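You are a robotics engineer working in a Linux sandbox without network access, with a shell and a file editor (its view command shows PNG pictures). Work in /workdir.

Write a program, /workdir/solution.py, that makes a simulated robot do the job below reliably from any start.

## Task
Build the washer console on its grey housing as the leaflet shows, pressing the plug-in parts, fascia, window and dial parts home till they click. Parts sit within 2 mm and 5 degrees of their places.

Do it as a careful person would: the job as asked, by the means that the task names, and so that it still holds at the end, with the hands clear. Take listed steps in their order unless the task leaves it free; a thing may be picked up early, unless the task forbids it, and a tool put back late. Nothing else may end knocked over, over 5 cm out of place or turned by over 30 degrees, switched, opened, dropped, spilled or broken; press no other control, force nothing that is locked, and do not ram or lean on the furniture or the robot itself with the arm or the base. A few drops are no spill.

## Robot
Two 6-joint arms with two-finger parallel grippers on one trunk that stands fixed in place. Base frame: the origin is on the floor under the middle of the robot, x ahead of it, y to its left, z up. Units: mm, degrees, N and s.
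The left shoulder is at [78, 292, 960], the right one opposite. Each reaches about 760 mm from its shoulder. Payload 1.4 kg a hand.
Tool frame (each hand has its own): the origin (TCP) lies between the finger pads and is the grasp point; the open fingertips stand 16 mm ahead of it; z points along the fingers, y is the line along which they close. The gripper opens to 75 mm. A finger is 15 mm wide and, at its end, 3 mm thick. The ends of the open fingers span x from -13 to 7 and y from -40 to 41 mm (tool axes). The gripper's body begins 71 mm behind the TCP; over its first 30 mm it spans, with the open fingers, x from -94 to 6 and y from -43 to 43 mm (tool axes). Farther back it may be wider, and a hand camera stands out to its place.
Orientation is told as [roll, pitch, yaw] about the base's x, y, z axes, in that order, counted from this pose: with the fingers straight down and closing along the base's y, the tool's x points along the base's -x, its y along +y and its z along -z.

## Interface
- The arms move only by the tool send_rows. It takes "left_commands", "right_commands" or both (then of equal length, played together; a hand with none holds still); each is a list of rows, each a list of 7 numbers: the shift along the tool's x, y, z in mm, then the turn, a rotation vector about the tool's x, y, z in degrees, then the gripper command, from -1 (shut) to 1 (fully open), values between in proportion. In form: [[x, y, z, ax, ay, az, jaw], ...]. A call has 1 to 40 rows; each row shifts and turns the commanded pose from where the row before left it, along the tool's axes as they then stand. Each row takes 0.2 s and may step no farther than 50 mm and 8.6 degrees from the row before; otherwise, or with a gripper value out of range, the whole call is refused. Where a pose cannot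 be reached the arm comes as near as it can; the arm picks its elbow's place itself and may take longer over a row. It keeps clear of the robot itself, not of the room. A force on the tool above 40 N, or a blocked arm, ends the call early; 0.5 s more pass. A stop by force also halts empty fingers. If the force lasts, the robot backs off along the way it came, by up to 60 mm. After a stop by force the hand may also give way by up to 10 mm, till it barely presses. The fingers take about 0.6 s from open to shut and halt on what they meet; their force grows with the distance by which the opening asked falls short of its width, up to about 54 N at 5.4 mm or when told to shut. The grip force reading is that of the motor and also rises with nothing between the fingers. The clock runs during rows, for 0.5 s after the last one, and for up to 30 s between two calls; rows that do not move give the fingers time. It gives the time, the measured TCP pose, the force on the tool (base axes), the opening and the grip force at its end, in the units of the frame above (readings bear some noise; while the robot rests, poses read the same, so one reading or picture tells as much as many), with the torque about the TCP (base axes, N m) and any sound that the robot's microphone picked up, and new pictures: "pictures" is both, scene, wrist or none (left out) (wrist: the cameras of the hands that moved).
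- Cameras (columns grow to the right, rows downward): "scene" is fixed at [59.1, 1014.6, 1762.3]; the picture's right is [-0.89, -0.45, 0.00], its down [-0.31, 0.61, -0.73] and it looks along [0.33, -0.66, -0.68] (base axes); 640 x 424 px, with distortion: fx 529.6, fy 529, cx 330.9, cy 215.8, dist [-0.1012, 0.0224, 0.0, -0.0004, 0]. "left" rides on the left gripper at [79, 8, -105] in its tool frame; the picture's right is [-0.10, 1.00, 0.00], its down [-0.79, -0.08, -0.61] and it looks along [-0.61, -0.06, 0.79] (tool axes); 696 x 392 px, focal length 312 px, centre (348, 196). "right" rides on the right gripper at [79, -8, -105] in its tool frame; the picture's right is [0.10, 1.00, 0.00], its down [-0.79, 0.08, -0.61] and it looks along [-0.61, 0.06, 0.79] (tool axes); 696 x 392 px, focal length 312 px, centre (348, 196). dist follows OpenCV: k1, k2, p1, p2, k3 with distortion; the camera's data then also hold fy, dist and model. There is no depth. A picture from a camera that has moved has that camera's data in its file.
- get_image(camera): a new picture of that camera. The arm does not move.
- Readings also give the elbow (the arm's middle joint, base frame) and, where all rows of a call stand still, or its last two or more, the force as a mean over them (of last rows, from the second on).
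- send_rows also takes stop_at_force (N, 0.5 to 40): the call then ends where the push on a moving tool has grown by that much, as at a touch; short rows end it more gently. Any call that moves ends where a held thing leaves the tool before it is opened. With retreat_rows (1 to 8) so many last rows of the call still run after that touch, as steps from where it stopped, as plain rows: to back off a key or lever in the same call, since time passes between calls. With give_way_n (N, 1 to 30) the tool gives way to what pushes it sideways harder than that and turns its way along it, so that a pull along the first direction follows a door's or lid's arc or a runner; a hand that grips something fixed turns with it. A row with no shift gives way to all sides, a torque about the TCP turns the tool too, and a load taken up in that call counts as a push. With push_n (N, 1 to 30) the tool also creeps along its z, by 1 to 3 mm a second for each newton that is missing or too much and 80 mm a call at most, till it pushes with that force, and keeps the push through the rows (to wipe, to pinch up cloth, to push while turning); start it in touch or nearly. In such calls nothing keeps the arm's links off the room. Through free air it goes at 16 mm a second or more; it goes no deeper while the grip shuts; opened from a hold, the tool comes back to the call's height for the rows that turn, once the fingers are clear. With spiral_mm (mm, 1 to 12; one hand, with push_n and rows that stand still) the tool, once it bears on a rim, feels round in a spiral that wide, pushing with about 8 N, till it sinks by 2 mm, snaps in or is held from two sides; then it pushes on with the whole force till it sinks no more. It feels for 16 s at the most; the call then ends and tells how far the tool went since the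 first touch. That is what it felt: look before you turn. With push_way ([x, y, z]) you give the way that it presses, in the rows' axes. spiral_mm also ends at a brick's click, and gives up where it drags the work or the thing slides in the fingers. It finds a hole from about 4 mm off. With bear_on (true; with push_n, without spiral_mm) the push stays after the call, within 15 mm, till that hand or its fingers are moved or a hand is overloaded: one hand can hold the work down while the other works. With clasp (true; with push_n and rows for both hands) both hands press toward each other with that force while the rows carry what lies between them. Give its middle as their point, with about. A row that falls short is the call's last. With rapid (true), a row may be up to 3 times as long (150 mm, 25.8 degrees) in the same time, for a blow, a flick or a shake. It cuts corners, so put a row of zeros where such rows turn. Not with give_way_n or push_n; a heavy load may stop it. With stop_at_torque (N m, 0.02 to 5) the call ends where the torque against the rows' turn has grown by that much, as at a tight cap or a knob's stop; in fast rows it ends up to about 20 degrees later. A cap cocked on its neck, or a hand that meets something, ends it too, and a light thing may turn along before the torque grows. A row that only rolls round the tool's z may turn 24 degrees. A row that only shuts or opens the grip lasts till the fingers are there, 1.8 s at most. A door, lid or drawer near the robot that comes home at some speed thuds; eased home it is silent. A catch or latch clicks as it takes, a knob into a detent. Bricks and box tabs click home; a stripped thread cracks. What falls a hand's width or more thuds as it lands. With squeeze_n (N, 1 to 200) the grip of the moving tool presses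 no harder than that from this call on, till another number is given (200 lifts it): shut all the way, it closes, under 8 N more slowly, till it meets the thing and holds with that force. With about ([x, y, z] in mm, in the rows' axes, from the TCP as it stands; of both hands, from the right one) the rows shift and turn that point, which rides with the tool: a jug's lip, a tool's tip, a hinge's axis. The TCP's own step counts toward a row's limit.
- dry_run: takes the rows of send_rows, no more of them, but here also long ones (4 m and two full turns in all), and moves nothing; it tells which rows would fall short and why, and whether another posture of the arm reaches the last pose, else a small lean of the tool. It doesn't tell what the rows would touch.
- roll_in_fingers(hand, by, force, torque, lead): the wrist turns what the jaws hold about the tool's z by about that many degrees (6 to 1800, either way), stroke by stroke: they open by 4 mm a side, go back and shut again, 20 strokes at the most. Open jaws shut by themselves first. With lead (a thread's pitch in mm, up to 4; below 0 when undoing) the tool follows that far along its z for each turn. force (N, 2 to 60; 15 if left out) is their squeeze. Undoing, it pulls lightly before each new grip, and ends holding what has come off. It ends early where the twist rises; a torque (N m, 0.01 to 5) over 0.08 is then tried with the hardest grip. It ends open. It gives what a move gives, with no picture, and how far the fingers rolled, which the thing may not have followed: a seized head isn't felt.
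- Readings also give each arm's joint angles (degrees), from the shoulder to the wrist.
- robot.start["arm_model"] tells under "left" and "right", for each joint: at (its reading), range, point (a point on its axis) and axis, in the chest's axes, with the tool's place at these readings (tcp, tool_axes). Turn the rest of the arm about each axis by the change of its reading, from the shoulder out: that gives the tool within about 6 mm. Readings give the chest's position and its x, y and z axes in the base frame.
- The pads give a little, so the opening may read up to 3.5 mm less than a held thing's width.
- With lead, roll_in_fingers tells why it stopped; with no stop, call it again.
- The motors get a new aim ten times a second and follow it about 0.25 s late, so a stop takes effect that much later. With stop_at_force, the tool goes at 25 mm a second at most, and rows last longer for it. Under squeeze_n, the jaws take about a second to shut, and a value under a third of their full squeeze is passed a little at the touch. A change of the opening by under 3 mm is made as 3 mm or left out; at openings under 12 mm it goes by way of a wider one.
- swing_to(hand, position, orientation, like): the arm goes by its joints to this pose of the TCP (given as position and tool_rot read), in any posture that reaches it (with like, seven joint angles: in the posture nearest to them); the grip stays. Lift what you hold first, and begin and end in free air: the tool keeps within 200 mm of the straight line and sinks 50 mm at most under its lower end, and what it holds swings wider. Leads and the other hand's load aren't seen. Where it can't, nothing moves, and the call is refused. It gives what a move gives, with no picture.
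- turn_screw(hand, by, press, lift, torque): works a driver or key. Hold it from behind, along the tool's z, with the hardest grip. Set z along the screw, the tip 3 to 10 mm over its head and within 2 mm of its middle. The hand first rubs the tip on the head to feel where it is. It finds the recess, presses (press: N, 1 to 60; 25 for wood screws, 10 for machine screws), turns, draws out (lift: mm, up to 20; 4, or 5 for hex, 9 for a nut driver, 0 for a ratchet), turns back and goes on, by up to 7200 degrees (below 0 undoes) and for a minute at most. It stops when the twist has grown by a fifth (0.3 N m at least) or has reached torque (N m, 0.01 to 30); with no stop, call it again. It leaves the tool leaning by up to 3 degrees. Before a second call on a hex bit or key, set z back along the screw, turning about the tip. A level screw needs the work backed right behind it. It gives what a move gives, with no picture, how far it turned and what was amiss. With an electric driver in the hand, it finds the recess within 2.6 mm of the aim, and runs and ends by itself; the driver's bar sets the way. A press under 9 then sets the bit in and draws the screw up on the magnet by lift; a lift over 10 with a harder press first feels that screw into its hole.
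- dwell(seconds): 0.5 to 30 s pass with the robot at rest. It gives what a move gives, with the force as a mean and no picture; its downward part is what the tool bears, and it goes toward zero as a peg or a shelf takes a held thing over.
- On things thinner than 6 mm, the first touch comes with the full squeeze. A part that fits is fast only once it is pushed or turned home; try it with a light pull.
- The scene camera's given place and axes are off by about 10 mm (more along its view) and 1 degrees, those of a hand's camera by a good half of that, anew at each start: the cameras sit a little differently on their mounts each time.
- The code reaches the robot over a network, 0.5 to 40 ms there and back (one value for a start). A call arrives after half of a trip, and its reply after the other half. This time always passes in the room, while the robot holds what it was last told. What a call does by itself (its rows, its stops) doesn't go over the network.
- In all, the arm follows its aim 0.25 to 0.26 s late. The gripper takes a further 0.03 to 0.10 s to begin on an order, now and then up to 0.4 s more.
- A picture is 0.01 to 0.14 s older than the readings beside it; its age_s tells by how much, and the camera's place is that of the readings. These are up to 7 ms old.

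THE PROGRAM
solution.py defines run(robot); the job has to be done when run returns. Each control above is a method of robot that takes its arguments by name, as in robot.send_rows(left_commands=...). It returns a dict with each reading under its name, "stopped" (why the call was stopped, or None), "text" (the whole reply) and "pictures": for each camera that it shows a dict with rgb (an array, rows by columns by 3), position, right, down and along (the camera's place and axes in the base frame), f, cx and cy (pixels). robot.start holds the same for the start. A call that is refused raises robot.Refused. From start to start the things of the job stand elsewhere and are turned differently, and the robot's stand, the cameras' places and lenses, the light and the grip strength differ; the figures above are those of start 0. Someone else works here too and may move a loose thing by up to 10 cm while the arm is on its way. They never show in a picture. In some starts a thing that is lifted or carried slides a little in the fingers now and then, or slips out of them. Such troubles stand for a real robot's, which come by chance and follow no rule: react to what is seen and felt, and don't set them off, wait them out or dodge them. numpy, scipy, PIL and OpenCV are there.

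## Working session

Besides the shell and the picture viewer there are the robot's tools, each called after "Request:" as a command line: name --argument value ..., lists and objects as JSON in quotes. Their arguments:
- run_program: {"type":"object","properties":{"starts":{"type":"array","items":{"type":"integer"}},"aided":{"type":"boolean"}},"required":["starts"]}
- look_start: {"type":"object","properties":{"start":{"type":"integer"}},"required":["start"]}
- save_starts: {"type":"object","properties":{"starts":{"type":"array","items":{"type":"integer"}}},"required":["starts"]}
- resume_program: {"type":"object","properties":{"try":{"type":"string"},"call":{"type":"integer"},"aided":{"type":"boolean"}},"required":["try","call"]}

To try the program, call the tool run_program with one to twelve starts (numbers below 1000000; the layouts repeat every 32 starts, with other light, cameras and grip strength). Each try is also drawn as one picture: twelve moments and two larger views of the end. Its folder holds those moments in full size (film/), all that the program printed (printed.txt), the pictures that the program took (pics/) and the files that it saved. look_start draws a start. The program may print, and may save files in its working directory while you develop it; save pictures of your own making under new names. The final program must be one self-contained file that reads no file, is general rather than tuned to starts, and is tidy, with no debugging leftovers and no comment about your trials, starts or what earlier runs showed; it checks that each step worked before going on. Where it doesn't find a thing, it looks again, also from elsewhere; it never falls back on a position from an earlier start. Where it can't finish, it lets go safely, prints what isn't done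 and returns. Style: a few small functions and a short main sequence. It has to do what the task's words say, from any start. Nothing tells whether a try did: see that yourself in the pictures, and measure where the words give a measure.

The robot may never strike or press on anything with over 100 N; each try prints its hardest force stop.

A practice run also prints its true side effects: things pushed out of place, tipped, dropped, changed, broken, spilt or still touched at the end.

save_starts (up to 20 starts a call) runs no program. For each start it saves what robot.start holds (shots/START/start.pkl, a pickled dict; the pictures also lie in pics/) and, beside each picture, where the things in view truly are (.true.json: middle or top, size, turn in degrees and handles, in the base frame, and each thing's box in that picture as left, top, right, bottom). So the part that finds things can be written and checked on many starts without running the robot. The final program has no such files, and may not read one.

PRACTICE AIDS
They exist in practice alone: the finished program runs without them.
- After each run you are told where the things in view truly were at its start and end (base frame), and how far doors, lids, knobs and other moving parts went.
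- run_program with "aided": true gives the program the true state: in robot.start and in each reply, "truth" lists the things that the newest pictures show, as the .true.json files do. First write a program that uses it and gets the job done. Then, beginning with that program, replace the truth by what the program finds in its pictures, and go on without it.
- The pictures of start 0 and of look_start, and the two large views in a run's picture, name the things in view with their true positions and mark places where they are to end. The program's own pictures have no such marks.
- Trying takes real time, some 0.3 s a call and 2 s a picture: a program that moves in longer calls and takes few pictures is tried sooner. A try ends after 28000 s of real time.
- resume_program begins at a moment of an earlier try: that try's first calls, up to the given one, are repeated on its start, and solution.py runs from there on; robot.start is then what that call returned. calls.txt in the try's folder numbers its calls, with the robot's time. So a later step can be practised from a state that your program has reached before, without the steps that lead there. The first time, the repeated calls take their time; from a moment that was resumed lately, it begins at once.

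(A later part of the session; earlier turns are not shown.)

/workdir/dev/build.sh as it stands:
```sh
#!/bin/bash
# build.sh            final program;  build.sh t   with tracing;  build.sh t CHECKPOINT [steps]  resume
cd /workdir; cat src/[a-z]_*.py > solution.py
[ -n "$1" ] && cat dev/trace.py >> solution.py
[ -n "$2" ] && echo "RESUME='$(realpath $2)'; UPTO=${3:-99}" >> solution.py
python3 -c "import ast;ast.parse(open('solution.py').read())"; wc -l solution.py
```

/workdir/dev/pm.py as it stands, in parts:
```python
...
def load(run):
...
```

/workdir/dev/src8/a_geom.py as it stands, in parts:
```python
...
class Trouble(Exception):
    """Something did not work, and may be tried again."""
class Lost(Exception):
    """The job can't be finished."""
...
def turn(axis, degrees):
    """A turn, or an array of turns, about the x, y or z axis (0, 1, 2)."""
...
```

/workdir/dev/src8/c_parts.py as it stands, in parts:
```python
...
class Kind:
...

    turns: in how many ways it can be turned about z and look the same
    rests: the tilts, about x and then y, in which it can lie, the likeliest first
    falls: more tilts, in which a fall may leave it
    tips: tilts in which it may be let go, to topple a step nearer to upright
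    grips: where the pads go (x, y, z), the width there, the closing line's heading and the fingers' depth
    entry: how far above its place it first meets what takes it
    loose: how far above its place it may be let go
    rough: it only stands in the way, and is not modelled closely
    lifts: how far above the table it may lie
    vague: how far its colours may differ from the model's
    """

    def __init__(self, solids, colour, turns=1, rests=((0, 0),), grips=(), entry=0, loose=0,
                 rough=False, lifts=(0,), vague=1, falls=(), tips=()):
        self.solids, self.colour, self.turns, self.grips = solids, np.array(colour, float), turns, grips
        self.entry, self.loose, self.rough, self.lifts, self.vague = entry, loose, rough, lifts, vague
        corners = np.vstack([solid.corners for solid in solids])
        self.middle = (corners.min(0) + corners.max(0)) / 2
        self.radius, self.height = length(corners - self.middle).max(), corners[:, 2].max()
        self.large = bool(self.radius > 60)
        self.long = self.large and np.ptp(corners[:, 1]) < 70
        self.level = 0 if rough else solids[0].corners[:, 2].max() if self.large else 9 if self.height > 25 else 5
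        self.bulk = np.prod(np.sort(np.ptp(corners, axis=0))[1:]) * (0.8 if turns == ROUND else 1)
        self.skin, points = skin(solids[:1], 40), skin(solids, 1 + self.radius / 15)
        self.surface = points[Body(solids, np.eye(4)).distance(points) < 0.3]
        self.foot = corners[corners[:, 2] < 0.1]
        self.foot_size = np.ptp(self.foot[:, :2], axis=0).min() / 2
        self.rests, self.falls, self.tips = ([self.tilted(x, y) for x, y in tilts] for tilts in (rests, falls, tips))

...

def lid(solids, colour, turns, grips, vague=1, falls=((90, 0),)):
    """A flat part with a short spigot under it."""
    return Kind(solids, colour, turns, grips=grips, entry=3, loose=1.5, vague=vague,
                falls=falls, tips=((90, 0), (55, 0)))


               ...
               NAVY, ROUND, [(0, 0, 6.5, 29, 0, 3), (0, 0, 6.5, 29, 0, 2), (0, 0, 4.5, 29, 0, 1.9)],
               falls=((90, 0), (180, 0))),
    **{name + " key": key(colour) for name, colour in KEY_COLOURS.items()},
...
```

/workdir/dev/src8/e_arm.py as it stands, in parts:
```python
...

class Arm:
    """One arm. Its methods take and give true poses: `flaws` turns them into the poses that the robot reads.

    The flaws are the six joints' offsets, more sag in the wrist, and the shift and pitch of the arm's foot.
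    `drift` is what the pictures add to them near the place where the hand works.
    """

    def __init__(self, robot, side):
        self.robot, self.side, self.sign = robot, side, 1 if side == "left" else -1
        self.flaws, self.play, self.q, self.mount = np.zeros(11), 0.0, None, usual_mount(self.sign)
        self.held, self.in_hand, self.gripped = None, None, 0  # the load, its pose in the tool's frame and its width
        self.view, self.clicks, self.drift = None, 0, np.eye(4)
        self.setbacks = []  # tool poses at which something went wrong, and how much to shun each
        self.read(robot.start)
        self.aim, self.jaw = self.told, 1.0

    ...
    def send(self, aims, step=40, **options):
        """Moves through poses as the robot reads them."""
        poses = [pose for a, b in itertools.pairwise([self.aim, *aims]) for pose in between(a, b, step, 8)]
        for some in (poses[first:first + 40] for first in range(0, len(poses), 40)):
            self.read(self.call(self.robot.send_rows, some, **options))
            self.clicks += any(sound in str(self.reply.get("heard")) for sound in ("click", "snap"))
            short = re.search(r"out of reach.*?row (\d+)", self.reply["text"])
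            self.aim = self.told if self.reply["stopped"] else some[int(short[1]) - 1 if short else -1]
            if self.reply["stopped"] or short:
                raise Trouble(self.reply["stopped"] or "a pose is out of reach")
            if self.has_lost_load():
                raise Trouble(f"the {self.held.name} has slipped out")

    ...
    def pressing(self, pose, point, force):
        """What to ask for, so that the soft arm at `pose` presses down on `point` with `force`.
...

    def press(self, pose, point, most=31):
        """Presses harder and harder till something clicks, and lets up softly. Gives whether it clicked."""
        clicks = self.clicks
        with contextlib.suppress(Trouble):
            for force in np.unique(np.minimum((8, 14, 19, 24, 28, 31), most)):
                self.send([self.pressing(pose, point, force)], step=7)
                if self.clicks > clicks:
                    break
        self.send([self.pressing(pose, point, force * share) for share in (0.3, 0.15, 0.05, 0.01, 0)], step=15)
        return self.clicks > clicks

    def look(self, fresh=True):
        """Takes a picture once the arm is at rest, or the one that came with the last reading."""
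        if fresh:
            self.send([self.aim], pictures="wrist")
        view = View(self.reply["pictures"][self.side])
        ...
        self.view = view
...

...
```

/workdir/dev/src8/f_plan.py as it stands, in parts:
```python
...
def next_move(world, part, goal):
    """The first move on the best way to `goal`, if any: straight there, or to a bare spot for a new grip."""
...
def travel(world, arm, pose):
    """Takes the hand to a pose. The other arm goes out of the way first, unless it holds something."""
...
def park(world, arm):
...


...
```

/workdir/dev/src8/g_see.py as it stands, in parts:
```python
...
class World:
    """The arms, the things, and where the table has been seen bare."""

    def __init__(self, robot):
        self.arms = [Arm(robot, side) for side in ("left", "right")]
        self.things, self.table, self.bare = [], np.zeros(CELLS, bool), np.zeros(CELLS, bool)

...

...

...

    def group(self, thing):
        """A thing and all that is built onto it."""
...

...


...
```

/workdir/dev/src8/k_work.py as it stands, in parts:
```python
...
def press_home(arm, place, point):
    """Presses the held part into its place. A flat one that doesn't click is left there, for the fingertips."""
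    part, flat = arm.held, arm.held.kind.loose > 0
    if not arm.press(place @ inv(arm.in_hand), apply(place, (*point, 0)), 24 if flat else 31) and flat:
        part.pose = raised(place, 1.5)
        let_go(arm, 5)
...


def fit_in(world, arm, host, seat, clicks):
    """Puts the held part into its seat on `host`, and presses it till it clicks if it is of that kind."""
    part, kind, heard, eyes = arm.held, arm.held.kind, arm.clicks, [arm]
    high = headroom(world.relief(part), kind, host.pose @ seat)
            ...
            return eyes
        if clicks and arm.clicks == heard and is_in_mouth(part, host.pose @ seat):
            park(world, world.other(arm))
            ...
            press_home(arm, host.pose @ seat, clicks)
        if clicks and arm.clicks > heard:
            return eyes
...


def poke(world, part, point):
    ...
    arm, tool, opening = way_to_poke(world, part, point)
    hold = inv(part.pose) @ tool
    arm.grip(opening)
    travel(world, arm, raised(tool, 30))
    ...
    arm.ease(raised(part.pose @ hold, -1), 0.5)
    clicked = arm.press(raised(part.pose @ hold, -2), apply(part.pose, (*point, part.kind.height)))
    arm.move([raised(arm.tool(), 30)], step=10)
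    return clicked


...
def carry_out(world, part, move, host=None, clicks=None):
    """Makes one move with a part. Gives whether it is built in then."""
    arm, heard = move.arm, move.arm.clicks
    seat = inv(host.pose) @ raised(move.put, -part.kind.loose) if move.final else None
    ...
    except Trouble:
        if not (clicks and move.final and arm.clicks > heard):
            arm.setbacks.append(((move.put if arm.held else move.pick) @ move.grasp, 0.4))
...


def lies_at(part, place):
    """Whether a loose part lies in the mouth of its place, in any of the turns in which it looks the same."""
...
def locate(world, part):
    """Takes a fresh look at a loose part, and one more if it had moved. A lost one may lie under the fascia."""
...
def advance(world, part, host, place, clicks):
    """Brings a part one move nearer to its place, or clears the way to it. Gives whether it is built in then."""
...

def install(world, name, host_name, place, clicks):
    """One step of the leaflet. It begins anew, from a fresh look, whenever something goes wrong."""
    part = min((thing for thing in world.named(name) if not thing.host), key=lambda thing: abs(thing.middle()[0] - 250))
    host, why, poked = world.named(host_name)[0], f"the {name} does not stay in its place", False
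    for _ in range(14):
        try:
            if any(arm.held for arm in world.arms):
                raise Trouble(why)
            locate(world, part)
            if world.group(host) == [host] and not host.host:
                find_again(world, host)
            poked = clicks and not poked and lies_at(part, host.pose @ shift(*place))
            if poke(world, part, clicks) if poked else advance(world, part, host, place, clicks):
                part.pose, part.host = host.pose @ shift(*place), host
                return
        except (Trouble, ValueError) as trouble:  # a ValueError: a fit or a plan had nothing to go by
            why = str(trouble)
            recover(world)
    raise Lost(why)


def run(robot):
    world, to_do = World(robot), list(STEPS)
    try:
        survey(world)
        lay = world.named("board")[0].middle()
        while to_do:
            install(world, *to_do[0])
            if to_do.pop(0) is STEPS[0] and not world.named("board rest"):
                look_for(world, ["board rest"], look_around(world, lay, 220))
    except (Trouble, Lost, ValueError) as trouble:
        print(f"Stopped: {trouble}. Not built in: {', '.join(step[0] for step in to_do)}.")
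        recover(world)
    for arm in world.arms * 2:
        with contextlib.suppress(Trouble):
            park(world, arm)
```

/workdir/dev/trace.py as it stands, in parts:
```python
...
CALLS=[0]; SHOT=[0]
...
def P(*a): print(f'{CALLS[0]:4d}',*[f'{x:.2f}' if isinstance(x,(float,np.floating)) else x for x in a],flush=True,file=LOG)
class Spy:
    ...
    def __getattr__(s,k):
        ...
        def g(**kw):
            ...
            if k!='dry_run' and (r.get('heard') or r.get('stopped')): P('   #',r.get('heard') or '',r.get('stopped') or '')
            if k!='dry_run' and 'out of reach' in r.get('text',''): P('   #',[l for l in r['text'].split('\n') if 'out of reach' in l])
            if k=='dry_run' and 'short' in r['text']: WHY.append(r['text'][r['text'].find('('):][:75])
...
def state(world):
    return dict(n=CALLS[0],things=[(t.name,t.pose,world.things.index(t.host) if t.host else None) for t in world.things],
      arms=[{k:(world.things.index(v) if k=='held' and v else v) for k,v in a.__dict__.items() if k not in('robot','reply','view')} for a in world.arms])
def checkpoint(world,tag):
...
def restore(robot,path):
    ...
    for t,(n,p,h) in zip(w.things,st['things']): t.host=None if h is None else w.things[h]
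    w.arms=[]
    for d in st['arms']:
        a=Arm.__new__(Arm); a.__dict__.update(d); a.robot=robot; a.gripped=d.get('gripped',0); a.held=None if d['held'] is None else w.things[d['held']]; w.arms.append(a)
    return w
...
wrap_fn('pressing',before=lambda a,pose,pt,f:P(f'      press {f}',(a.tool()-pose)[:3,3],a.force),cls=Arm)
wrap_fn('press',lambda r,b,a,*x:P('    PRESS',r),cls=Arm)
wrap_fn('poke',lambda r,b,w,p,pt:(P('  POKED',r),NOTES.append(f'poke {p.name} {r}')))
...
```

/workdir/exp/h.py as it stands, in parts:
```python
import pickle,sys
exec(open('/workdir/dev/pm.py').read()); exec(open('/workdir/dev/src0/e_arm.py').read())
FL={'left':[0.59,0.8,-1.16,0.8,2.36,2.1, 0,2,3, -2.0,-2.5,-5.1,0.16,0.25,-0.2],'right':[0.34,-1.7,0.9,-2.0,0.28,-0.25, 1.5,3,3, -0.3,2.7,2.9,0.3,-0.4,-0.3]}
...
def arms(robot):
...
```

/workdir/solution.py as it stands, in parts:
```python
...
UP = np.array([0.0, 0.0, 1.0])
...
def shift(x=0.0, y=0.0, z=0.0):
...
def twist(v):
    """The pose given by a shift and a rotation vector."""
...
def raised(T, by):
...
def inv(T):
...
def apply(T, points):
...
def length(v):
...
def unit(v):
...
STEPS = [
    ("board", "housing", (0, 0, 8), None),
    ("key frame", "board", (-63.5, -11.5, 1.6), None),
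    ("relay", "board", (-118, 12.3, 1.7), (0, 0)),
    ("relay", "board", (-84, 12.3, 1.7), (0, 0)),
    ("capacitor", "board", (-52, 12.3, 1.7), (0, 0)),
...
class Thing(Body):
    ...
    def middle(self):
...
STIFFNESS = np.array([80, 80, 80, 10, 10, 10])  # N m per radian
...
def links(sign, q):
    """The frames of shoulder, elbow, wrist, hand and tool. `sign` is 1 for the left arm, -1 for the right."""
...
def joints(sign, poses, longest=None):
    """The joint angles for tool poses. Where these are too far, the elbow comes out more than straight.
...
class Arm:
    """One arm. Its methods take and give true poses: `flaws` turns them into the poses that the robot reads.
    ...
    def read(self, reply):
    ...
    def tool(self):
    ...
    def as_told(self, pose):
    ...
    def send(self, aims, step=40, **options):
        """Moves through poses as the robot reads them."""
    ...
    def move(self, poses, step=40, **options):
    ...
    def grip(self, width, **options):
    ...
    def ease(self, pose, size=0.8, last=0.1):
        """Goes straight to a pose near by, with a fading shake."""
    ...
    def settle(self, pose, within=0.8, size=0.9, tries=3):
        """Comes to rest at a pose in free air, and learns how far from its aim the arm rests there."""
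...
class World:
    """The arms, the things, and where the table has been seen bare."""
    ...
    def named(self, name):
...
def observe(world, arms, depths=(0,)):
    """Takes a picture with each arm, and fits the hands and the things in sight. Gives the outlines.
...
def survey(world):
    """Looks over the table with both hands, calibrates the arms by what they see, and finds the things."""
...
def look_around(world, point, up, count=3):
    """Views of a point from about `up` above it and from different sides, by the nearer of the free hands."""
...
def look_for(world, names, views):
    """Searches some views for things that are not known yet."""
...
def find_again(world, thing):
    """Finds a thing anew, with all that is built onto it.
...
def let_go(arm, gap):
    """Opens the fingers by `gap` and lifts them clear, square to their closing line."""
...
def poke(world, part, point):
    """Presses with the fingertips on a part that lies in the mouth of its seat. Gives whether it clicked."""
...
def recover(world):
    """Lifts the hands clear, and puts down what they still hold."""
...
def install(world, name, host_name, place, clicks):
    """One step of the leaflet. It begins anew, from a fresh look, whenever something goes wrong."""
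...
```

```bash
cd /workdir; cat > dev/t_pop.py <<'E'

def _truth(spy,tag):
    spy.get_image(camera='scene'); T=spy.truth
    T=T if isinstance(T,list) else [x for v in T.values() for x in (v if isinstance(v,list) else [v])]
    P('TRUTH',tag,*[str({k:v for k,v in t.items() if k in('name','middle','top','turn','tilt')}) for t in T if any(n in str(t.get('name')) for n in('cap','knob','rotor','bezel')) and 'capac' not in str(t.get('name'))])
_read=Arm.read
def _rd(a,reply):
    if reply.get('heard'): P('   TEXT',repr(reply.get('heard')),[l for l in reply['text'].split('\n') if 'hear' in l or 'sound' in l])
    SOUND.append(str(reply.get('heard') or ''))
    _read(a,reply)
SOUND=[]; Arm.read=_rd
def _grab(w,cap):
    m=next_move(w,cap,cap.pose); a=m.arm; cap.pose=m.pick
    a.grip(m.width+9); travel(w,a,raised(cap.pose@m.grasp,30)); observe(w,[a]); a.settle(raised(cap.pose@m.grasp,12),within=1.5); observe(w,[a])
    a.settle(cap.pose@m.grasp,size=.8); a.grip(0,squeeze_n=30); P('GRABBED',a.width,a.force); return a
def _load(a,pose,point,way,force):
    q,local=joints(a.sign,a.as_told(pose)),apply(inv(pose),point)
    at=np.array([apply(links(a.sign,q+d)[-1],local) for d in np.eye(7,6)*.1]); lever=(at[:6]-at[6])/np.radians(100)
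    return links(a.sign,q+np.degrees(force*lever@way/STIFFNESS))[-1]
def _exp(spy,w,cap,kind):
    P('=== EXP',kind); a=_grab(w,cap); pose=a.tool(); point=cap.middle()
    out=unit(np.r_[point[:2]-[60,300*a.sign],0]); side=np.cross(UP,out)
    try:
        for f in (2,4,6,8,10,13,16,20):
            del SOUND[:]
            if kind=='tilt': a.move([shift(*point)@twist(np.r_[0,0,0,pose[:3,0]*f*1.2])@shift(*-point)@pose],step=7)
            else: a.send([_load(a,pose,point,{'pull':UP,'side':side,'out':out}[kind],f)],step=7)
            P('   load',f,(a.tool()-pose)[:3,3],a.force,np.array(a.reply[a.side+'_wrist_torque'])*100,a.width)
            if any(SOUND) or length((a.tool()-pose)[:3,3])>12: break
    except Trouble: pass
    _truth(spy,'loaded')
    a.move([pose],step=7); a.ease(pose,.4); let_go(a,5); park(w,a); _truth(spy,'let go')
    for _ in range(2):
        r=poke(w,cap,(0,0)); park(w,w.arms[0]); park(w,w.arms[1]); _truth(spy,'poked')
        if not r: break
def run(robot):
    spy=Spy(robot); w=World(spy); survey(w)
    for step in STEPS:
        if step[0] in('board','rotor','fascia','bezel','knob','cap'): install(w,*step)
    for a in w.arms: park(w,a)
    _truth(spy,'built'); cap=w.named('cap')[0]
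    k=int(abs(robot.start['left_position'][0])*10)%4; kinds=['pull','side','tilt','out']
    for kind in kinds[k:]+kinds[:k]:
        try: _exp(spy,w,cap,kind)
        except Exception as e:
            import traceback; P(traceback.format_exc()); recover(w)
E
dev/build.sh t; cat dev/t_pop.py >> solution.py; python3 - <<'E'
import pickle,glob,json
for f in sorted(glob.glob('/workdir/shots/*/start.pkl'),key=lambda f:int(f.split('/')[-2]))[:20]:
    s=pickle.load(open(f,'rb')); print(f.split('/')[-2],int(abs(s['left_position'][0])*10)%4,end=' | ')
f=glob.glob('/workdir/shots/0/pics/*scene*.true.json')[0]; print(str(json.load(open(f)))[:600])
E
grep -n "def next_move" -A32 src/f_plan.py; grep -h "DONE cap" runs/0[45]*/log.txt -H | awk '{print $1,$2,$NF,$(NF-2)}' | head -30
```

```text
2402 solution.py
0 1 | 1 2 | 2 0 | 3 2 | 4 2 | 5 0 | 6 2 | 7 2 | 8 1 | 9 1 | 10 1 | 11 1 | 12 1 | 13 1 | 14 1 | 15 2 | 16 3 | 17 3 | 18 0 | 19 3 | {'time_s': 0.0, 'things': [{'name': 'console housing', 'centre': [525.0, 98.0, 749.0], 'size': [294.0, 60.0, 18.0], 'yaw': -92.0, 'tilt': 0, 'foot_top_z': [740.0, 758.0], 'box': [284, 204, 354, 281]}, {'name': 'circuit board', 'centre': [421.0, 101.0, 763.0], 'size': [281.0, 47.0, 22.0], 'yaw': -99.0, 'tilt': 0, 'foot_top_z': [752.0, 774.0], 'box': [319, 217, 390, 287]}, {'name': 'key frame', 'centre': [644.0, 387.0, 746.0], 'size': [147.0, 22.0, 12.0], 'yaw': 55.0, 'tilt': 0, 'foot_top_z': [740.0, 752.0], 'box': [196, 284, 255, 317]}, {'name': 'red push key', 'centre': [322.0, 87.0, 755.0], '
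200:def next_move(world, part, goal):
201-    """The first move on the best way to `goal`, if any: straight there, or to a bare spot for a new grip."""
202-    kind, arms = part.kind, world.arms
203-    relief = world.relief(part)
204-    holds, widths, grasp_cost = grasps(kind)
205-    first, picks = ways_to_hold(arms, relief, kind, part.pose, 9)
206-    to_go, puts = ways_to_hold(arms, relief, kind, raised(goal, kind.loose), 4)
207-    to_go, final = 2 * to_go + np.tile(grasp_cost, 2), np.ones(len(first), bool)
208-    levels = [raised(rest, TABLE) for rest in kind.rests + kind.tips * bool(part.pose[2, 2] < 0.5)]
209-    if (first + to_go).min() > 1.5 and len(stops := free_poses(world, relief, kind, levels)):
210-        cost, poses = (np.array(a) for a in zip(*[ways_to_hold(arms, relief, kind, stop, 9) for stop in stops]))
211-        detour = np.array([length(stop[:3, 3] - part.middle()) + length((stop - goal)[:3, 3]) for stop in stops]) / 3000
212-        for _ in range(4):
213-            through = cost + ((cost + to_go).min(1) + 1 + detour)[:, None] + np.tile(grasp_cost, 2)
214-            better = np.flatnonzero(through.min(0) < to_go)
215-            to_go[better], final[better] = through.min(0)[better], False
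216-            puts[better] = poses[through.argmin(0)[better], better]
217-    best = np.argmin(first + to_go)
218-    if not np.isfinite(first[best] + to_go[best]):
219-        return rough_move(world, part)
220-    side, number = divmod(best, len(holds))
221-    return Move(arms[side], holds[number], widths[number], picks[best], puts[best], final[best], first[best])
222-
223-
224-def way_to_poke(world, part, point):
225-    """The arm, its pose and the opening with which the fingertips press best on the top of a part."""
226-    relief, top = world.relief(part), apply(part.pose, (*point, part.kind.height))
227-    width = part.kind.grips[0][3] if part.kind.turns == ROUND else min(grip[3] for grip in part.kind.grips)
228-    opening = round(min(0.68 * width, width - 10))
229-    tools = np.array([hand_pose(top, yaw, leaning) @ shift(-1 - 5 * np.sign(leaning), 0, -16)
230-                      for yaw in range(0, 360, 15) for leaning in range(-20, 50, 10)])
231-    cost = np.array([awkwardness(arm, relief, tools, opening) + (lean(tools) / 60) ** 2 for arm in world.arms])
232-    if not np.isfinite(cost.min()):
runs/047_start104/log.txt: 551 623 894
runs/047_start105/log.txt: 540 623 893
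runs/047_start106/log.txt: 472 623 814
runs/047_start106/log.txt:1459 CHECKPOINT 633 2222
runs/047_start107/log.txt: 455 623 810
runs/047_start107/log.txt:1428 CHECKPOINT 646 2175
runs/050_start108/log.txt: 616 623 1076
runs/050_start108/log.txt:1509 CHECKPOINT 641 2542
runs/050_start109/log.txt: 358 623 718
runs/050_start109/log.txt:1228 CHECKPOINT 650 2138
runs/050_start110/log.txt: 497 623 850
runs/050_start110/log.txt:1446 CHECKPOINT 637 2494
runs/050_start111/log.txt: 455 623 813
runs/053_start112/log.txt: 505 623 972
runs/053_start112/log.txt:1500 CHECKPOINT 633 2530
runs/053_start114/log.txt: 437 623 868
runs/053_start115/log.txt: 415 623 836
runs/053_start115/log.txt:1215 CHECKPOINT 623 2057
runs/054_start23/log.txt: 940 623 1316
runs/054_start23/log.txt:2715 CHECKPOINT 637 3537
runs/054_start25/log.txt: 651 623 963
runs/054_start25/log.txt:2573 CHECKPOINT 654 3660
runs/056_start116/log.txt: 617 623 919
runs/056_start116/log.txt:1522 CHECKPOINT 654 2488
runs/056_start118/log.txt: 499 623 755
runs/056_start118/log.txt:1485 CHECKPOINT 637 2414
runs/056_start120/log.txt: 454 623 754
runs/056_start120/log.txt:1296 CHECKPOINT 634 2265
runs/056_start122/log.txt: 468 623 702
runs/056_start122/log.txt:1403 CHECKPOINT 643 2323
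```

```bash
cd /workdir; python3 - <<'E'
s=open('dev/t_pop.py').read()
s=s.replace("T=T if isinstance(T,list) else [x for v in T.values() for x in (v if isinstance(v,list) else [v])]","T=T if isinstance(T,list) else T['things']")
s=s.replace("""str({k:v for k,v in t.items() if k in('name','middle','top','turn','tilt')})""","""f"{t['name']} {t.get('centre')} {t.get('foot_top_z')} t{t.get('tilt')};" """)
open('dev/t_pop.py','w').write(s)
E
dev/build.sh t; cat dev/t_pop.py >> solution.py; python3 -c "import ast;ast.parse(open('/workdir/solution.py').read())"; grep -n "truth" dev/t_*.py dev/*.py | head -5
```

```text
2402 solution.py
dev/t_pop.py:2:def _truth(spy,tag):
dev/t_pop.py:3:    spy.get_image(camera='scene'); T=spy.truth
dev/t_pop.py:31:    _truth(spy,'loaded')
dev/t_pop.py:32:    a.move([pose],step=7); a.ease(pose,.4); let_go(a,5); park(w,a); _truth(spy,'let go')
dev/t_pop.py:34:        r=poke(w,cap,(0,0)); park(w,w.arms[0]); park(w,w.arms[1]); _truth(spy,'poked')
```

Request:
run_program --starts '[0,1,2]' --aided true

```text
start 0: the program ran to its end; ended at 1660 s after 781 calls; force stops 0; side effects: none; picture: runs/070_start0/film.png
truly, at the start (base frame, mm): console housing middle [525.0, 98.0, 749.0], turned -92.0 degrees; circuit board middle [421.0, 101.0, 763.0], turned -99.0 degrees; key frame middle [644.0, 387.0, 746.0], turned 55.0 degrees; red push key middle [322.0, 87.0, 755.0], turned 20.0 degrees; blue push key middle [320.0, 34.0, 755.0], turned -145.0 degrees; grey push key middle [299.0, -25.0, 755.0], turned 16.0 degrees; grey push key middle [637.0, -159.0, 755.0], turned 135.0 degrees; grey push key middle [314.0, 152.0, 755.0], turned -109.0 degrees; green push key middle [307.0, 203.0, 755.0], turned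 119.0 degrees; light ring middle [464.0, -297.0, 751.0], turned -50.0 degrees; console fascia middle [639.0, 110.0, 756.0], turned -86.0 degrees; relay middle [320.0, 255.0, 747.0], turned 159.0 degrees; relay middle [347.0, 299.0, 747.0], turned 139.0 degrees; film capacitor middle [582.0, 519.0, 745.0], turned 115.0 degrees; buzzer middle [403.0, 273.0, 748.0], turned 99.0 degrees; time display middle [429.0, 363.0, 746.0], turned 144.0 degrees
truly, at the end (base frame, mm): console housing middle [529.0, 106.0, 749.0], turned -92.0 degrees; circuit board middle [529.0, 106.0, 759.0], turned -92.0 degrees; key frame middle [644.0, 387.0, 746.0], turned 55.0 degrees; grey push key middle [637.0, -159.0, 755.0], turned 135.0 degrees; green push key middle [307.0, 203.0, 755.0], turned 119.0 degrees; light ring middle [464.0, -297.0, 751.0], turned -50.0 degrees; console fascia middle [529.0, 106.0, 761.0], turned -92.0 degrees; relay middle [320.0, 255.0, 747.0], turned 159.0 degrees; film capacitor middle [582.0, 519.0, 745.0], turned 115.0 degrees; display window middle [550.0, -202.0, 754.0], turned -90.0 degrees; dial bezel middle [526.0, -4.0, 779.0], turned 41.0 degrees; programme grip middle [526.0, -4.0, 794.0], turned -180.0 degrees; centre cap middle [526.0, -4.0, 806.0], turned 79.0 degrees; plug-in parts holder middle [520.0, 362.0, 746.0], turned -90.0 degrees

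start 1: the program ran to its end; ended at 1583 s after 767 calls; force stops 0; side effects: none; picture: runs/070_start1/film.png
truly, at the start (base frame, mm): console housing middle [410.0, 0.0, 749.0], turned -90.0 degrees; circuit board middle [315.0, 0.0, 763.0], turned -90.0 degrees; key frame middle [540.0, 266.0, 746.0], turned -105.0 degrees; red push key middle [243.0, -179.0, 755.0], turned 113.0 degrees; blue push key middle [218.0, -269.0, 755.0], turned -95.0 degrees; grey push key middle [586.0, 17.0, 755.0], turned -54.0 degrees; grey push key middle [207.0, 159.0, 755.0], turned 65.0 degrees; grey push key middle [255.0, 19.0, 755.0], turned -30.0 degrees; green push key middle [359.0, -21.0, 755.0], turned 96.0 degrees; light ring middle [534.0, -303.0, 751.0], turned 24.0 degrees; console fascia middle [490.0, -14.0, 756.0], turned -89.0 degrees; relay middle [611.0, 236.0, 747.0], turned -3.0 degrees; relay middle [321.0, 203.0, 747.0], turned -22.0 degrees; film capacitor middle [207.0, 57.0, 745.0], turned 56.0 degrees; buzzer middle [588.0, 78.0, 748.0], turned -117.0 degrees; time display middle [502.0, 404.0, 746.0], turned -48.0 degrees
truly, at the end (base frame, mm): console housing middle [414.0, 13.0, 749.0], turned -88.0 degrees; circuit board middle [414.0, 13.0, 759.0], turned -88.0 degrees; key frame middle [540.0, 266.0, 746.0], turned -105.0 degrees; red push key middle [243.0, -179.0, 755.0], turned 113.0 degrees; blue push key middle [218.0, -269.0, 755.0], turned -95.0 degrees; grey push key middle [586.0, 17.0, 755.0], turned -54.0 degrees; grey push key middle [207.0, 159.0, 755.0], turned 65.0 degrees; grey push key middle [255.0, 19.0, 755.0], turned -30.0 degrees; green push key middle [359.0, -21.0, 755.0],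 turned 96.0 degrees; light ring middle [534.0, -303.0, 751.0], turned 24.0 degrees; console fascia middle [414.0, 13.0, 761.0], turned -88.0 degrees; relay middle [611.0, 236.0, 747.0], turned -3.0 degrees; relay middle [321.0, 203.0, 747.0], turned -22.0 degrees; film capacitor middle [207.0, 57.0, 745.0], turned 56.0 degrees; buzzer middle [588.0, 78.0, 748.0], turned -117.0 degrees; time display middle [502.0, 404.0, 746.0], turned -48.0 degrees

start 2: the program ran to its end; ended at 1261 s after 602 calls; force stops 0; side effects: none; picture: runs/070_start2/film.png
truly, at the start (base frame, mm): console housing middle [423.0, -53.0, 749.0], turned -88.0 degrees; circuit board middle [297.0, -45.0, 763.0], turned -106.0 degrees; key frame middle [513.0, 264.0, 746.0], turned -86.0 degrees; red push key middle [572.0, 80.0, 755.0], turned 89.0 degrees; blue push key middle [277.0, 339.0, 755.0], turned 57.0 degrees; grey push key middle [569.0, 31.0, 755.0], turned 118.0 degrees; grey push key middle [422.0, -462.0, 755.0], turned 143.0 degrees; grey push key middle [201.0, 195.0, 755.0], turned 119.0 degrees; green push key middle [280.0, 147.0, 755.0], turned -112.0 degrees; light ring middle [504.0, -463.0, 751.0], turned 0.0 degrees; console fascia middle [505.0, -50.0, 756.0], turned -90.0 degrees; relay middle [207.0, 127.0, 747.0], turned 3.0 degrees; relay middle [446.0, 356.0, 747.0], turned 84.0 degrees; film capacitor middle [638.0, 218.0, 745.0], turned -140.0 degrees; buzzer middle [214.0, 273.0, 748.0], turned -145.0 degrees; time display middle [583.0, 328.0, 746.0], turned 109.0 degrees
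truly, at the end (base frame, mm): console housing middle [431.0, -39.0, 749.0], turned -85.0 degrees; circuit board middle [431.0, -39.0, 759.0], turned -85.0 degrees; key frame middle [513.0, 264.0, 746.0], turned -86.0 degrees; red push key middle [572.0, 80.0, 755.0], turned 89.0 degrees; blue push key middle [277.0, 339.0, 755.0], turned 57.0 degrees; grey push key middle [569.0, 31.0, 755.0], turned 118.0 degrees; grey push key middle [422.0, -462.0, 755.0], turned 143.0 degrees; grey push key middle [201.0, 195.0, 755.0], turned 119.0 degrees; green push key middle [280.0, 147.0, 755.0], turned -112.0 degrees; light ring middle [504.0, -463.0, 751.0], turned 0.0 degrees; console fascia middle [431.0, -39.0, 761.0], turned -85.0 degrees; relay middle [207.0, 127.0, 747.0], turned 3.0 degrees; relay middle [446.0, 356.0, 747.0], turned 84.0 degrees; film capacitor middle [638.0, 218.0, 745.0], turned -140.0 degrees; buzzer middle [214.0, 273.0, 748.0], turned -145.0 degrees; time display middle [583.0, 328.0, 746.0], turned 109.0 degrees
```

```bash
cd /workdir; for s in 0 1 2; do echo "##### $s"; grep -E "TEXT|TRUTH|EXP|GRABBED|   load [0-9]|POKED|TROUBLE|Error|DONE|#" runs/070_start$s/log.txt | sed 's/programme grip/knob/; s/dial bezel/bezel/; s/centre cap/cap/; s/\.0\b//g' | awk '/DONE knob/{p=1} p' | cut -c1-210; done
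```

```text
##### 0
 527 CHECKPOINT DONE knob cpu 185 real 617 mem 624
 574 TROUBLE the cap lies in its seat but has not clicked
 598    # snap 
 598    TEXT 'snap' ['heard: snap']
 600   POKED True
 600 CHECKPOINT DONE cap cpu 200 real 690 mem 624
 603 TRUTH built bezel [521, -9, 779] [774, 784] t0; cap [521, -9, 805] [800, 810] t0;
 603 === EXP side
 613 GRABBED 28.70 [ 0.2 -0.2  0.6]
 614    load 2 [-0.8  1.4  0.1] [-0.4 -1.7 -0.2] [-10.  -6.  -2.] 28.70
 615    # pop 
 615    TEXT 'pop' ['heard: pop']
 615    load 4 [-4.   4.8  1.8] [-0.1 -3.6  0.2] [-2. -5.  1.] 28.70
 616 TRUTH loaded bezel [519, -7, 779] [774, 784] t0; cap [518, -6, 806] [801, 812] t1;
 624 TRUTH let go bezel [519, -7, 779] [774, 784] t0; cap [520, -7, 806] [801, 811] t0;
 634    # snap 
 634    TEXT 'snap' ['heard: snap']
 636   POKED True
 639 TRUTH poked bezel [519, -7, 779] [774, 784] t0; cap [519, -8, 805] [800, 810] t0;
 656   POKED False
 659 TRUTH poked bezel [520, -7, 779] [774, 784] t0; cap [520, -7, 805] [800, 810] t0;
 659 === EXP tilt
 669 GRABBED 28.70 [-0.3 -1.  -0.3]
 670    load 2 [-1.3 -1.8  0.7] [2.  0.9 0.7] [-13.   5.  -1.] 28.70
 671    # pop 
 671    TEXT 'pop' ['heard: pop']
 671    load 4 [-1.8 -3.7  1.6] [1.3 1.2 2.4] [-7.  8. -2.] 28.70
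 672 TRUTH loaded bezel [520, -7, 779] [774, 784] t0; cap [518, -9, 806] [800, 813] t4;
 680 TRUTH let go bezel [520, -7, 779] [774, 784] t0; cap [521, -7, 806] [801, 811] t0;
 697   POKED False
 700 TRUTH poked bezel [521, -6, 779] [774, 784] t0; cap [521, -6, 805] [800, 810] t0;
 700 === EXP out
 710 GRABBED 31.50 [ 0.7 -0.1  0.9]
 711    # snap 
 711    TEXT 'snap' ['heard: snap']
 711    load 2 [2.5 1.1 1.6] [-3.8 -1.  -0.6] [ 0. 10.  1.] 31.50
 712 TRUTH loaded bezel [523, -5, 779] [774, 784] t0;
 720 TRUTH let go bezel [524, -5, 779] [774, 784] t0;
 737   POKED False
 740 TRUTH poked bezel [525, -5, 779] [774, 784] t0; cap [524, -5, 805] [800, 810] t0;
 740 === EXP pull
 750    # pop 
 750    TEXT 'pop' ['heard: pop']
 750 GRABBED 28.70 [-0.1 -0.8  0.3]
 751    load 2 [5.9 3.4 8.4] [2.  0.1 0.1] [ 0.  2. -1.] 28.70
 752    load 4 [11.6  7.  18.5] [-0.7 -0.7 -0.6] [-1.  0. -1.] 28.70
 753 TRUTH loaded bezel [525, -5, 779] [774, 784] t0; cap [538, 3, 823] [817, 830] t3;
 761 TRUTH let go bezel [525, -5, 779] [774, 784] t0; cap [525, -4, 806] [801, 811] t0;
 770    # snap 
 770    TEXT 'snap' ['heard: snap']
 770    TEXT 'snap' ['heard: snap']
 778   POKED False
 781 TRUTH poked bezel [526, -4, 779] [774, 784] t0; cap [526, -4, 806] [801, 811] t0;
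##### 1
 474 CHECKPOINT DONE knob cpu 180 real 581 mem 627
 547 TROUBLE the cap lies in its seat but has not clicked
 568    # snap 
 568    TEXT 'snap' ['heard: snap']
 570   POKED True
 570 CHECKPOINT DONE cap cpu 205 real 680 mem 627
 573 TRUTH built
 573 === EXP tilt
 582 GRABBED 28.60 [ 0.2 -0.2  0.3]
 583    load 2 [-1.8 -1.5  0.6] [-1.1  0.5  1. ] [-9.  3. -2.] 28.60
 584    # pop 
 584    TEXT 'pop' ['heard: pop']
 584    load 4 [-0.9 -0.8  2.2] [1.6 0.9 1.1] [1. 1. 2.] 28.60
 585 TRUTH loaded
 593 TRUTH let go
 604    # snap 
 604    TEXT 'snap' ['heard: snap']
 606   POKED True
 609 TRUTH poked
 626   POKED False
 629 TRUTH poked
 629 === EXP out
 637 GRABBED 28.60 [-0.5  1.1 -0.4]
 638    load 2 [1.4 0.9 0.2] [-0.4 -1.4 -0.1] [-7. 10. -1.] 28.60
 639    load 4 [17.3  8.3  2.9] [ 0.6 -0.6 -1.9] [-17.   9.   4.] 28.60
 640 TRUTH loaded
 648 TRUTH let go
 659    # pop 
 659    TEXT 'pop' ['heard: pop']
 660    # snap 
 660    TEXT 'snap' ['heard: snap']
 662   POKED True
 665 TRUTH poked
 681   POKED False
 684 TRUTH poked
 684 === EXP pull
 692 GRABBED 28.60 [-0.5  0.1  0.5]
 693    load 2 [0.2 0.2 1.5] [ 1.2  1.2 -0.8] [-1.  3.  4.] 28.60
 694    load 4 [0.7 0.2 3.3] [-0.7  1.3 -1.3] [-6.  3.  1.] 28.60
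 695    load 6 [ 1.2 -1.1  7. ] [-0.5  0.1 -1.2] [-12.   4.   4.] 28.60
 696    load 8 [ 3.4 -2.5 10.3] [-2.3 -1.1 -2.5] [-16.   2.   5.] 28.60
 697    load 10 [ 6.7 -1.7 16.4] [ 0.6  0.6 -3.1] [-12.   5.   4.] 28.60
 698 TRUTH loaded
 706 TRUTH let go
 723   POKED False
 726 TRUTH poked
 726 === EXP side
 735 GRABBED 28.60 [ 0.   0.1 -0.1]
 736    load 2 [-0.8  1.1 -0. ] [-0.1 -2.  -1.4] [-10.  -4.   0.] 28.60
 737    load 4 [-6.   7.9  0.3] [ 0.6 -1.6 -0.7] [-11.  -6.   0.] 28.60
 738    load 6 [-12.4  15.6   1. ] [ 1.9 -1.4 -0.8] [-15.  -6.   5.] 28.60
 739 TRUTH loaded
 747 TRUTH let go
 764   POKED False
 767 TRUTH poked
##### 2
 359 CHECKPOINT DONE knob cpu 147 real 454 mem 627
 387 TROUBLE the cap is not in the fingers
 436    # snap 
 436    TEXT 'snap' ['heard: snap']
 440 CHECKPOINT DONE cap cpu 162 real 529 mem 627
 443 TRUTH built
 443 === EXP pull
 451 GRABBED 28.40 [-0.1 -0.6 -0.4]
 452    load 2 [ 0.7 -0.   1.7] [0.9 0.7 0.1] [-3.  0. -1.] 28.40
 453    load 4 [ 1.2 -0.8  3.6] [-1.   0.8 -1.6] [-4.  4. -1.] 28.40
 454    load 6 [ 3.1 -0.7  7.6] [-0.9  1.6 -2.4] [-8.  5.  3.] 28.40
 455    load 8 [ 5.6 -0.2  9.8] [ 1.2  0.2 -3. ] [-9.  7.  4.] 28.40
 456    load 10 [10.1 -0.3 15.3] [ 0.6  0.8 -3.3] [-7.  3.  5.] 28.40
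 457 TRUTH loaded
 465 TRUTH let go
 481   POKED False
 484 TRUTH poked
 484 === EXP side
 494 GRABBED 28.40 [ 0.8  0.3 -0.6]
 495    load 2 [-0.8  2.4 -0.4] [ 0.5 -0.8 -1.2] [-4. -6. -1.] 28.40
 496    load 4 [-1.9  5.1 -0.5] [ 0.4 -2.6  0.9] [-14.  -5.  -1.] 28.40
 497    load 6 [-4.3 13.7 -0.5] [ 0.6 -1.   0.7] [-9. -4. -4.] 28.40
 498 TRUTH loaded
 506 TRUTH let go
 521   POKED False
 524 TRUTH poked
 524 === EXP tilt
 532 GRABBED 28.40 [-1.4  0.  -0.6]
 533    load 2 [-1.8 -1.   0.6] [1.6 1.  0.6] [-9.  9. -2.] 28.40
 534    load 4 [-3.5 -2.5  0.9] [-1.5  0.   2.2] [-9. 10. -3.] 28.40
 535    load 6 [-5.7 -2.4  1. ] [-1.5  0.9  3.1] [-6. 19.  0.] 28.40
 536    # pop 
 536    TEXT 'pop' ['heard: pop']
 536    load 8 [-7.9 -2.4  1.3] [0.1 0.1 2. ] [-3. 18.  2.] 28.40
 537 TRUTH loaded
 545 TRUTH let go
 562   POKED False
 565 TRUTH poked
 565 === EXP out
 573 GRABBED 28.40 [ 0.1 -1.3  0.7]
 574    load 2 [2.4 0.7 2.3] [-0.7 -0.4 -0.7] [-6.  5. -1.] 28.40
 575    load 4 [14.9  5.5  3.7] [-2.4 -1.8  0.5] [-4.  3. -2.] 28.40
 576 TRUTH loaded
 584 TRUTH let go
 599   POKED False
 602 TRUTH poked
```

```bash
cd /workdir; cp -r src dev/src9_before; python3 - <<'E'
import sys; sys.path.insert(0,'dev')
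def sub(f,a,b,n=1):
    s=open('src/'+f).read(); assert s.count(a)>=1,(f,a); assert n==0 or s.count(a)==n,(f,a,s.count(a)); open('src/'+f,'w').write(s.replace(a,b))
sub('e_arm.py','''class Arm:
    """One arm.''','''class Ear:
    """Counts the clicks with which parts go home, and how many of these parts have not popped out again."""

    def __init__(self):
        self.clicks, self.fast = 0, 0

    def listen(self, reply):
        sounds = str(reply.get("heard"))
        clicks = sounds.count("click") + sounds.count("snap")
        self.clicks += clicks
        self.fast += clicks - sounds.count("pop")


class Arm:
    """One arm.''')
sub('e_arm.py','def __init__(self, robot, side):','def __init__(self, robot, side, ear):')
sub('e_arm.py','self.view, self.clicks, self.drift = None, 0, np.eye(4)','self.view, self.ear, self.drift = None, ear, np.eye(4)')
sub('e_arm.py','''            self.clicks += any(sound in str(self.reply.get("heard")) for sound in ("click", "snap"))
''','''            self.ear.listen(self.reply)
''')
s=open('src/e_arm.py').read(); a=s.index('    def press(self'); b=s.index('    def look(self')
s=s[:a]+'''    def press(self, pose, point, most=31):
        """Presses harder and harder till one more part is fast, and lets up softly. Empty fingers also rock on it."""
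        fast = self.ear.fast
        pushes = [(force, np.zeros(3)) for force in np.unique(np.minimum((8, 14, 19, 24, 28, 31), most))]
        pushes += [(19, apply(turn(2, way), (9, 0, 0))) for way in (0, 180, 90, 270) if not self.held]
        with contextlib.suppress(Trouble):
            for force, aside in pushes:
                self.send([self.pressing(shift(*aside) @ pose, point + aside, force)], step=7)
                if self.ear.fast > fast:
                    break
        self.send([self.pressing(pose, point, force * share) for share in (0.3, 0.15, 0.05, 0.01, 0)], step=15)

'''+s[b:]; open('src/e_arm.py','w').write(s)
sub('g_see.py','''        self.arms = [Arm(robot, side) for side in ("left", "right")]
''','''        self.ear = Ear()
        self.arms = [Arm(robot, side, self.ear) for side in ("left", "right")]
''')
sub('g_see.py','"""The arms, the things, and where','"""The arms, the microphone, the things, and where')
sub('c_parts.py','''    rough: it only stands''','''    bears: how hard it may be pressed while the fingers grip it
    rough: it only stands''')
sub('c_parts.py','grips=(), entry=0, loose=0,\n','grips=(), entry=0, loose=0, bears=31,\n')
sub('c_parts.py','''        self.entry, self.loose, self.rough, self.lifts, self.vague = entry, loose, rough, lifts, vague
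''','''        self.entry, self.loose, self.bears = entry, loose, bears
        self.rough, self.lifts, self.vague = rough, lifts, vague
''')
sub('c_parts.py','def lid(solids, colour, turns, grips, vague=1, falls=((90, 0),)):','def lid(solids, colour, turns, grips, bears=24, vague=1, falls=((90, 0),)):')
sub('c_parts.py','entry=3, loose=1.5, vague=vague,','entry=3, loose=1.5, bears=bears, vague=vague,')
sub('c_parts.py','               falls=((90, 0), (180, 0))),','               bears=14, falls=((90, 0), (180, 0))),')
K='k_work.py'
sub(K,'''    part, flat = arm.held, arm.held.kind.loose > 0
    if not arm.press(place @ inv(arm.in_hand), apply(place, (*point, 0)), 24 if flat else 31) and flat:
''','''    part, heard = arm.held, arm.ear.clicks
    arm.press(place @ inv(arm.in_hand), apply(place, (*point, 0)), part.kind.bears)
    if part.kind.loose and arm.ear.clicks == heard:
''')
sub(K,'arm.held, arm.held.kind, arm.clicks, [arm]','arm.held, arm.held.kind, world.ear.clicks, [arm]')
sub(K,'if clicks and arm.clicks == heard and','if clicks and world.ear.clicks == heard and')
sub(K,'if clicks and arm.clicks > heard:','if clicks and world.ear.clicks > heard:')
sub(K,'arm, heard = move.arm, move.arm.clicks','arm, heard = move.arm, world.ear.clicks')
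sub(K,'move.final and arm.clicks > heard','move.final and world.ear.clicks > heard')
sub(K,'''    hold = inv(part.pose) @ tool
    arm.grip(opening)''','''    hold, heard = inv(part.pose) @ tool, world.ear.clicks
    arm.grip(opening)''')
sub(K,'''    clicked = arm.press(raised(part.pose @ hold, -2), apply(part.pose, (*point, part.kind.height)))
    arm.move([raised(arm.tool(), 30)], step=10)
    return clicked
''','''    if world.ear.clicks == heard:
        arm.press(raised(part.pose @ hold, -2), apply(part.pose, (*point, part.kind.height)))
    arm.move([raised(arm.tool(), 30)], step=10)
    return world.ear.clicks > heard
''')
s=open('src/'+K).read(); a=s.index('def install(')
s=s[:a]+'''def install(world, name, host_name, place, clicks):
    """One step of the leaflet. It begins anew, from a fresh look, whenever something goes wrong. Gives the part."""
    part = min((thing for thing in world.named(name) if not thing.host), key=lambda thing: abs(thing.middle()[0] - 250))
    host, why = world.named(host_name)[0], f"the {name} does not stay in its place"
    fast, poked = world.ear.fast, False
    for _ in range(14):
        try:
            if any(arm.held for arm in world.arms):
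                raise Trouble(why)
            locate(world, part)
            if world.group(host) == [host] and not host.host:
                find_again(world, host)
            in_place = clicks and lies_at(part, host.pose @ shift(*place))
            is_home, poked = in_place and world.ear.fast > fast, in_place and not poked
            if is_home or (poke(world, part, clicks) if poked else advance(world, part, host, place, clicks)):
                part.pose, part.host = host.pose @ shift(*place), host
                return part
        except (Trouble, ValueError) as trouble:  # a ValueError: a fit or a plan had nothing to go by
            why = str(trouble)
            recover(world)
    raise Lost(why)


def make_fast(world, last):
    """Presses again on the parts nearest to the last one, if any has popped out. Gives whether all are fast."""
    points = {name: point for name, _, _, point in STEPS if point}
    parts = [thing for thing in world.things if thing.host and thing.name in points]
    for part in sorted(parts, key=lambda part: length(part.middle() - last.middle()))[:3] * 3:
        try:
            if world.ear.fast < len(parts):
                poke(world, part, points[part.name])
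        except (Trouble, ValueError):
            recover(world)
    return world.ear.fast >= len(parts)


def run(robot):
    world, to_do = World(robot), list(STEPS)
    try:
        survey(world)
        lay = world.named("board")[0].middle()
        while to_do:
            all_fast = make_fast(world, install(world, *to_do[0]))
            if to_do.pop(0) is STEPS[0] and not world.named("board rest"):
                look_for(world, ["board rest"], look_around(world, lay, 220))
        if not all_fast:
            print("A part has popped out of its seat and has not clicked again.")
    except (Trouble, Lost, ValueError) as trouble:
        print(f"Stopped: {trouble}. Not built in: {', '.join(step[0] for step in to_do)}.")
        recover(world)
    for arm in world.arms * 2:
        with contextlib.suppress(Trouble):
            park(world, arm)
'''
open('src/'+K,'w').write(s)
t=open('dev/trace.py').read()
t=t.replace("if k not in('robot','reply','view')}","if k not in('robot','reply','view','ear')}").replace("    w.arms=[]\n","    w.arms=[]; w.ear=Ear(); w.ear.fast=sum(1 for s in STEPS[:sum(t.host is not None for t in w.things)] if s[3])\n").replace("a.robot=robot;","a.robot=robot; a.ear=w.ear;")
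t=t.replace("P('    PRESS',r)","P('    PRESS',a.ear.clicks,a.ear.fast)")
t=t.replace("            if k!='dry_run' and 'out of reach'","            if k!='dry_run' and 'pop' in str(r.get('heard')): NOTES.append(f'{CALLS[0]} POP')\n            if k!='dry_run' and 'out of reach'")
open('dev/trace.py','w').write(t)
t=open('dev/t_pop.py').read()
t=t.replace("""    for _ in range(2):
        r=poke(w,cap,(0,0)); park(w,w.arms[0]); park(w,w.arms[1]); _truth(spy,'poked')
        if not r: break
""","""    P('MAKE FAST',make_fast(w,cap),w.ear.fast); park(w,w.arms[0]); park(w,w.arms[1]); _truth(spy,'poked')
    if w.ear.fast<5: w.ear.fast=5
""")
t=t.replace("if kind=='tilt': a.move([shift(*point)@twist(np.r_[0,0,0,pose[:3,0]*f*1.2])","if kind[:4]=='tilt': a.move([shift(*point)@twist(np.r_[0,0,0,pose[:3,0]*f*(1.2 if kind=='tilt' else -1.2)])")
t=t.replace("for f in (2,4,6,8,10,13,16,20):","for f in (3,5,7,9,12):").replace("install(w,*step)","P('FAST',make_fast(w,install(w,*step)))")
t=t.replace("k=int(abs(robot.start['left_position'][0])*10)%4; kinds=['pull','side','tilt','out']","k=0; kinds=['tilt','tilt-','tilt']")
open('dev/t_pop.py','w').write(t)
E
grep -n "clicks" src/*.py | grep -v "ear.clicks\|self.clicks" | grep "\.clicks"; grep -n "Arm(" src/*.py; grep -n "def shift" -A6 src/a_geom.py;  grep -n "def apply" -A4 src/a_geom.py; awk 'length>120' src/*.py; dev/build.sh t; cat dev/t_pop.py >> solution.py; python3 -c "import ast;ast.parse(open('/workdir/solution.py').read())"
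```

```text
src/g_see.py:14:        self.arms = [Arm(robot, side, self.ear) for side in ("left", "right")]
32:def shift(x=0.0, y=0.0, z=0.0):
33-    T = np.eye(4)
34-    T[:3, 3] = x, y, z
35-    return T
36-
37-
38-def turn(axis, degrees):
69:def apply(T, points):
70-    return np.asarray(points, float) @ T[:3, :3].T + T[:3, 3]
71-
72-
73-def length(v):
2439 solution.py
```

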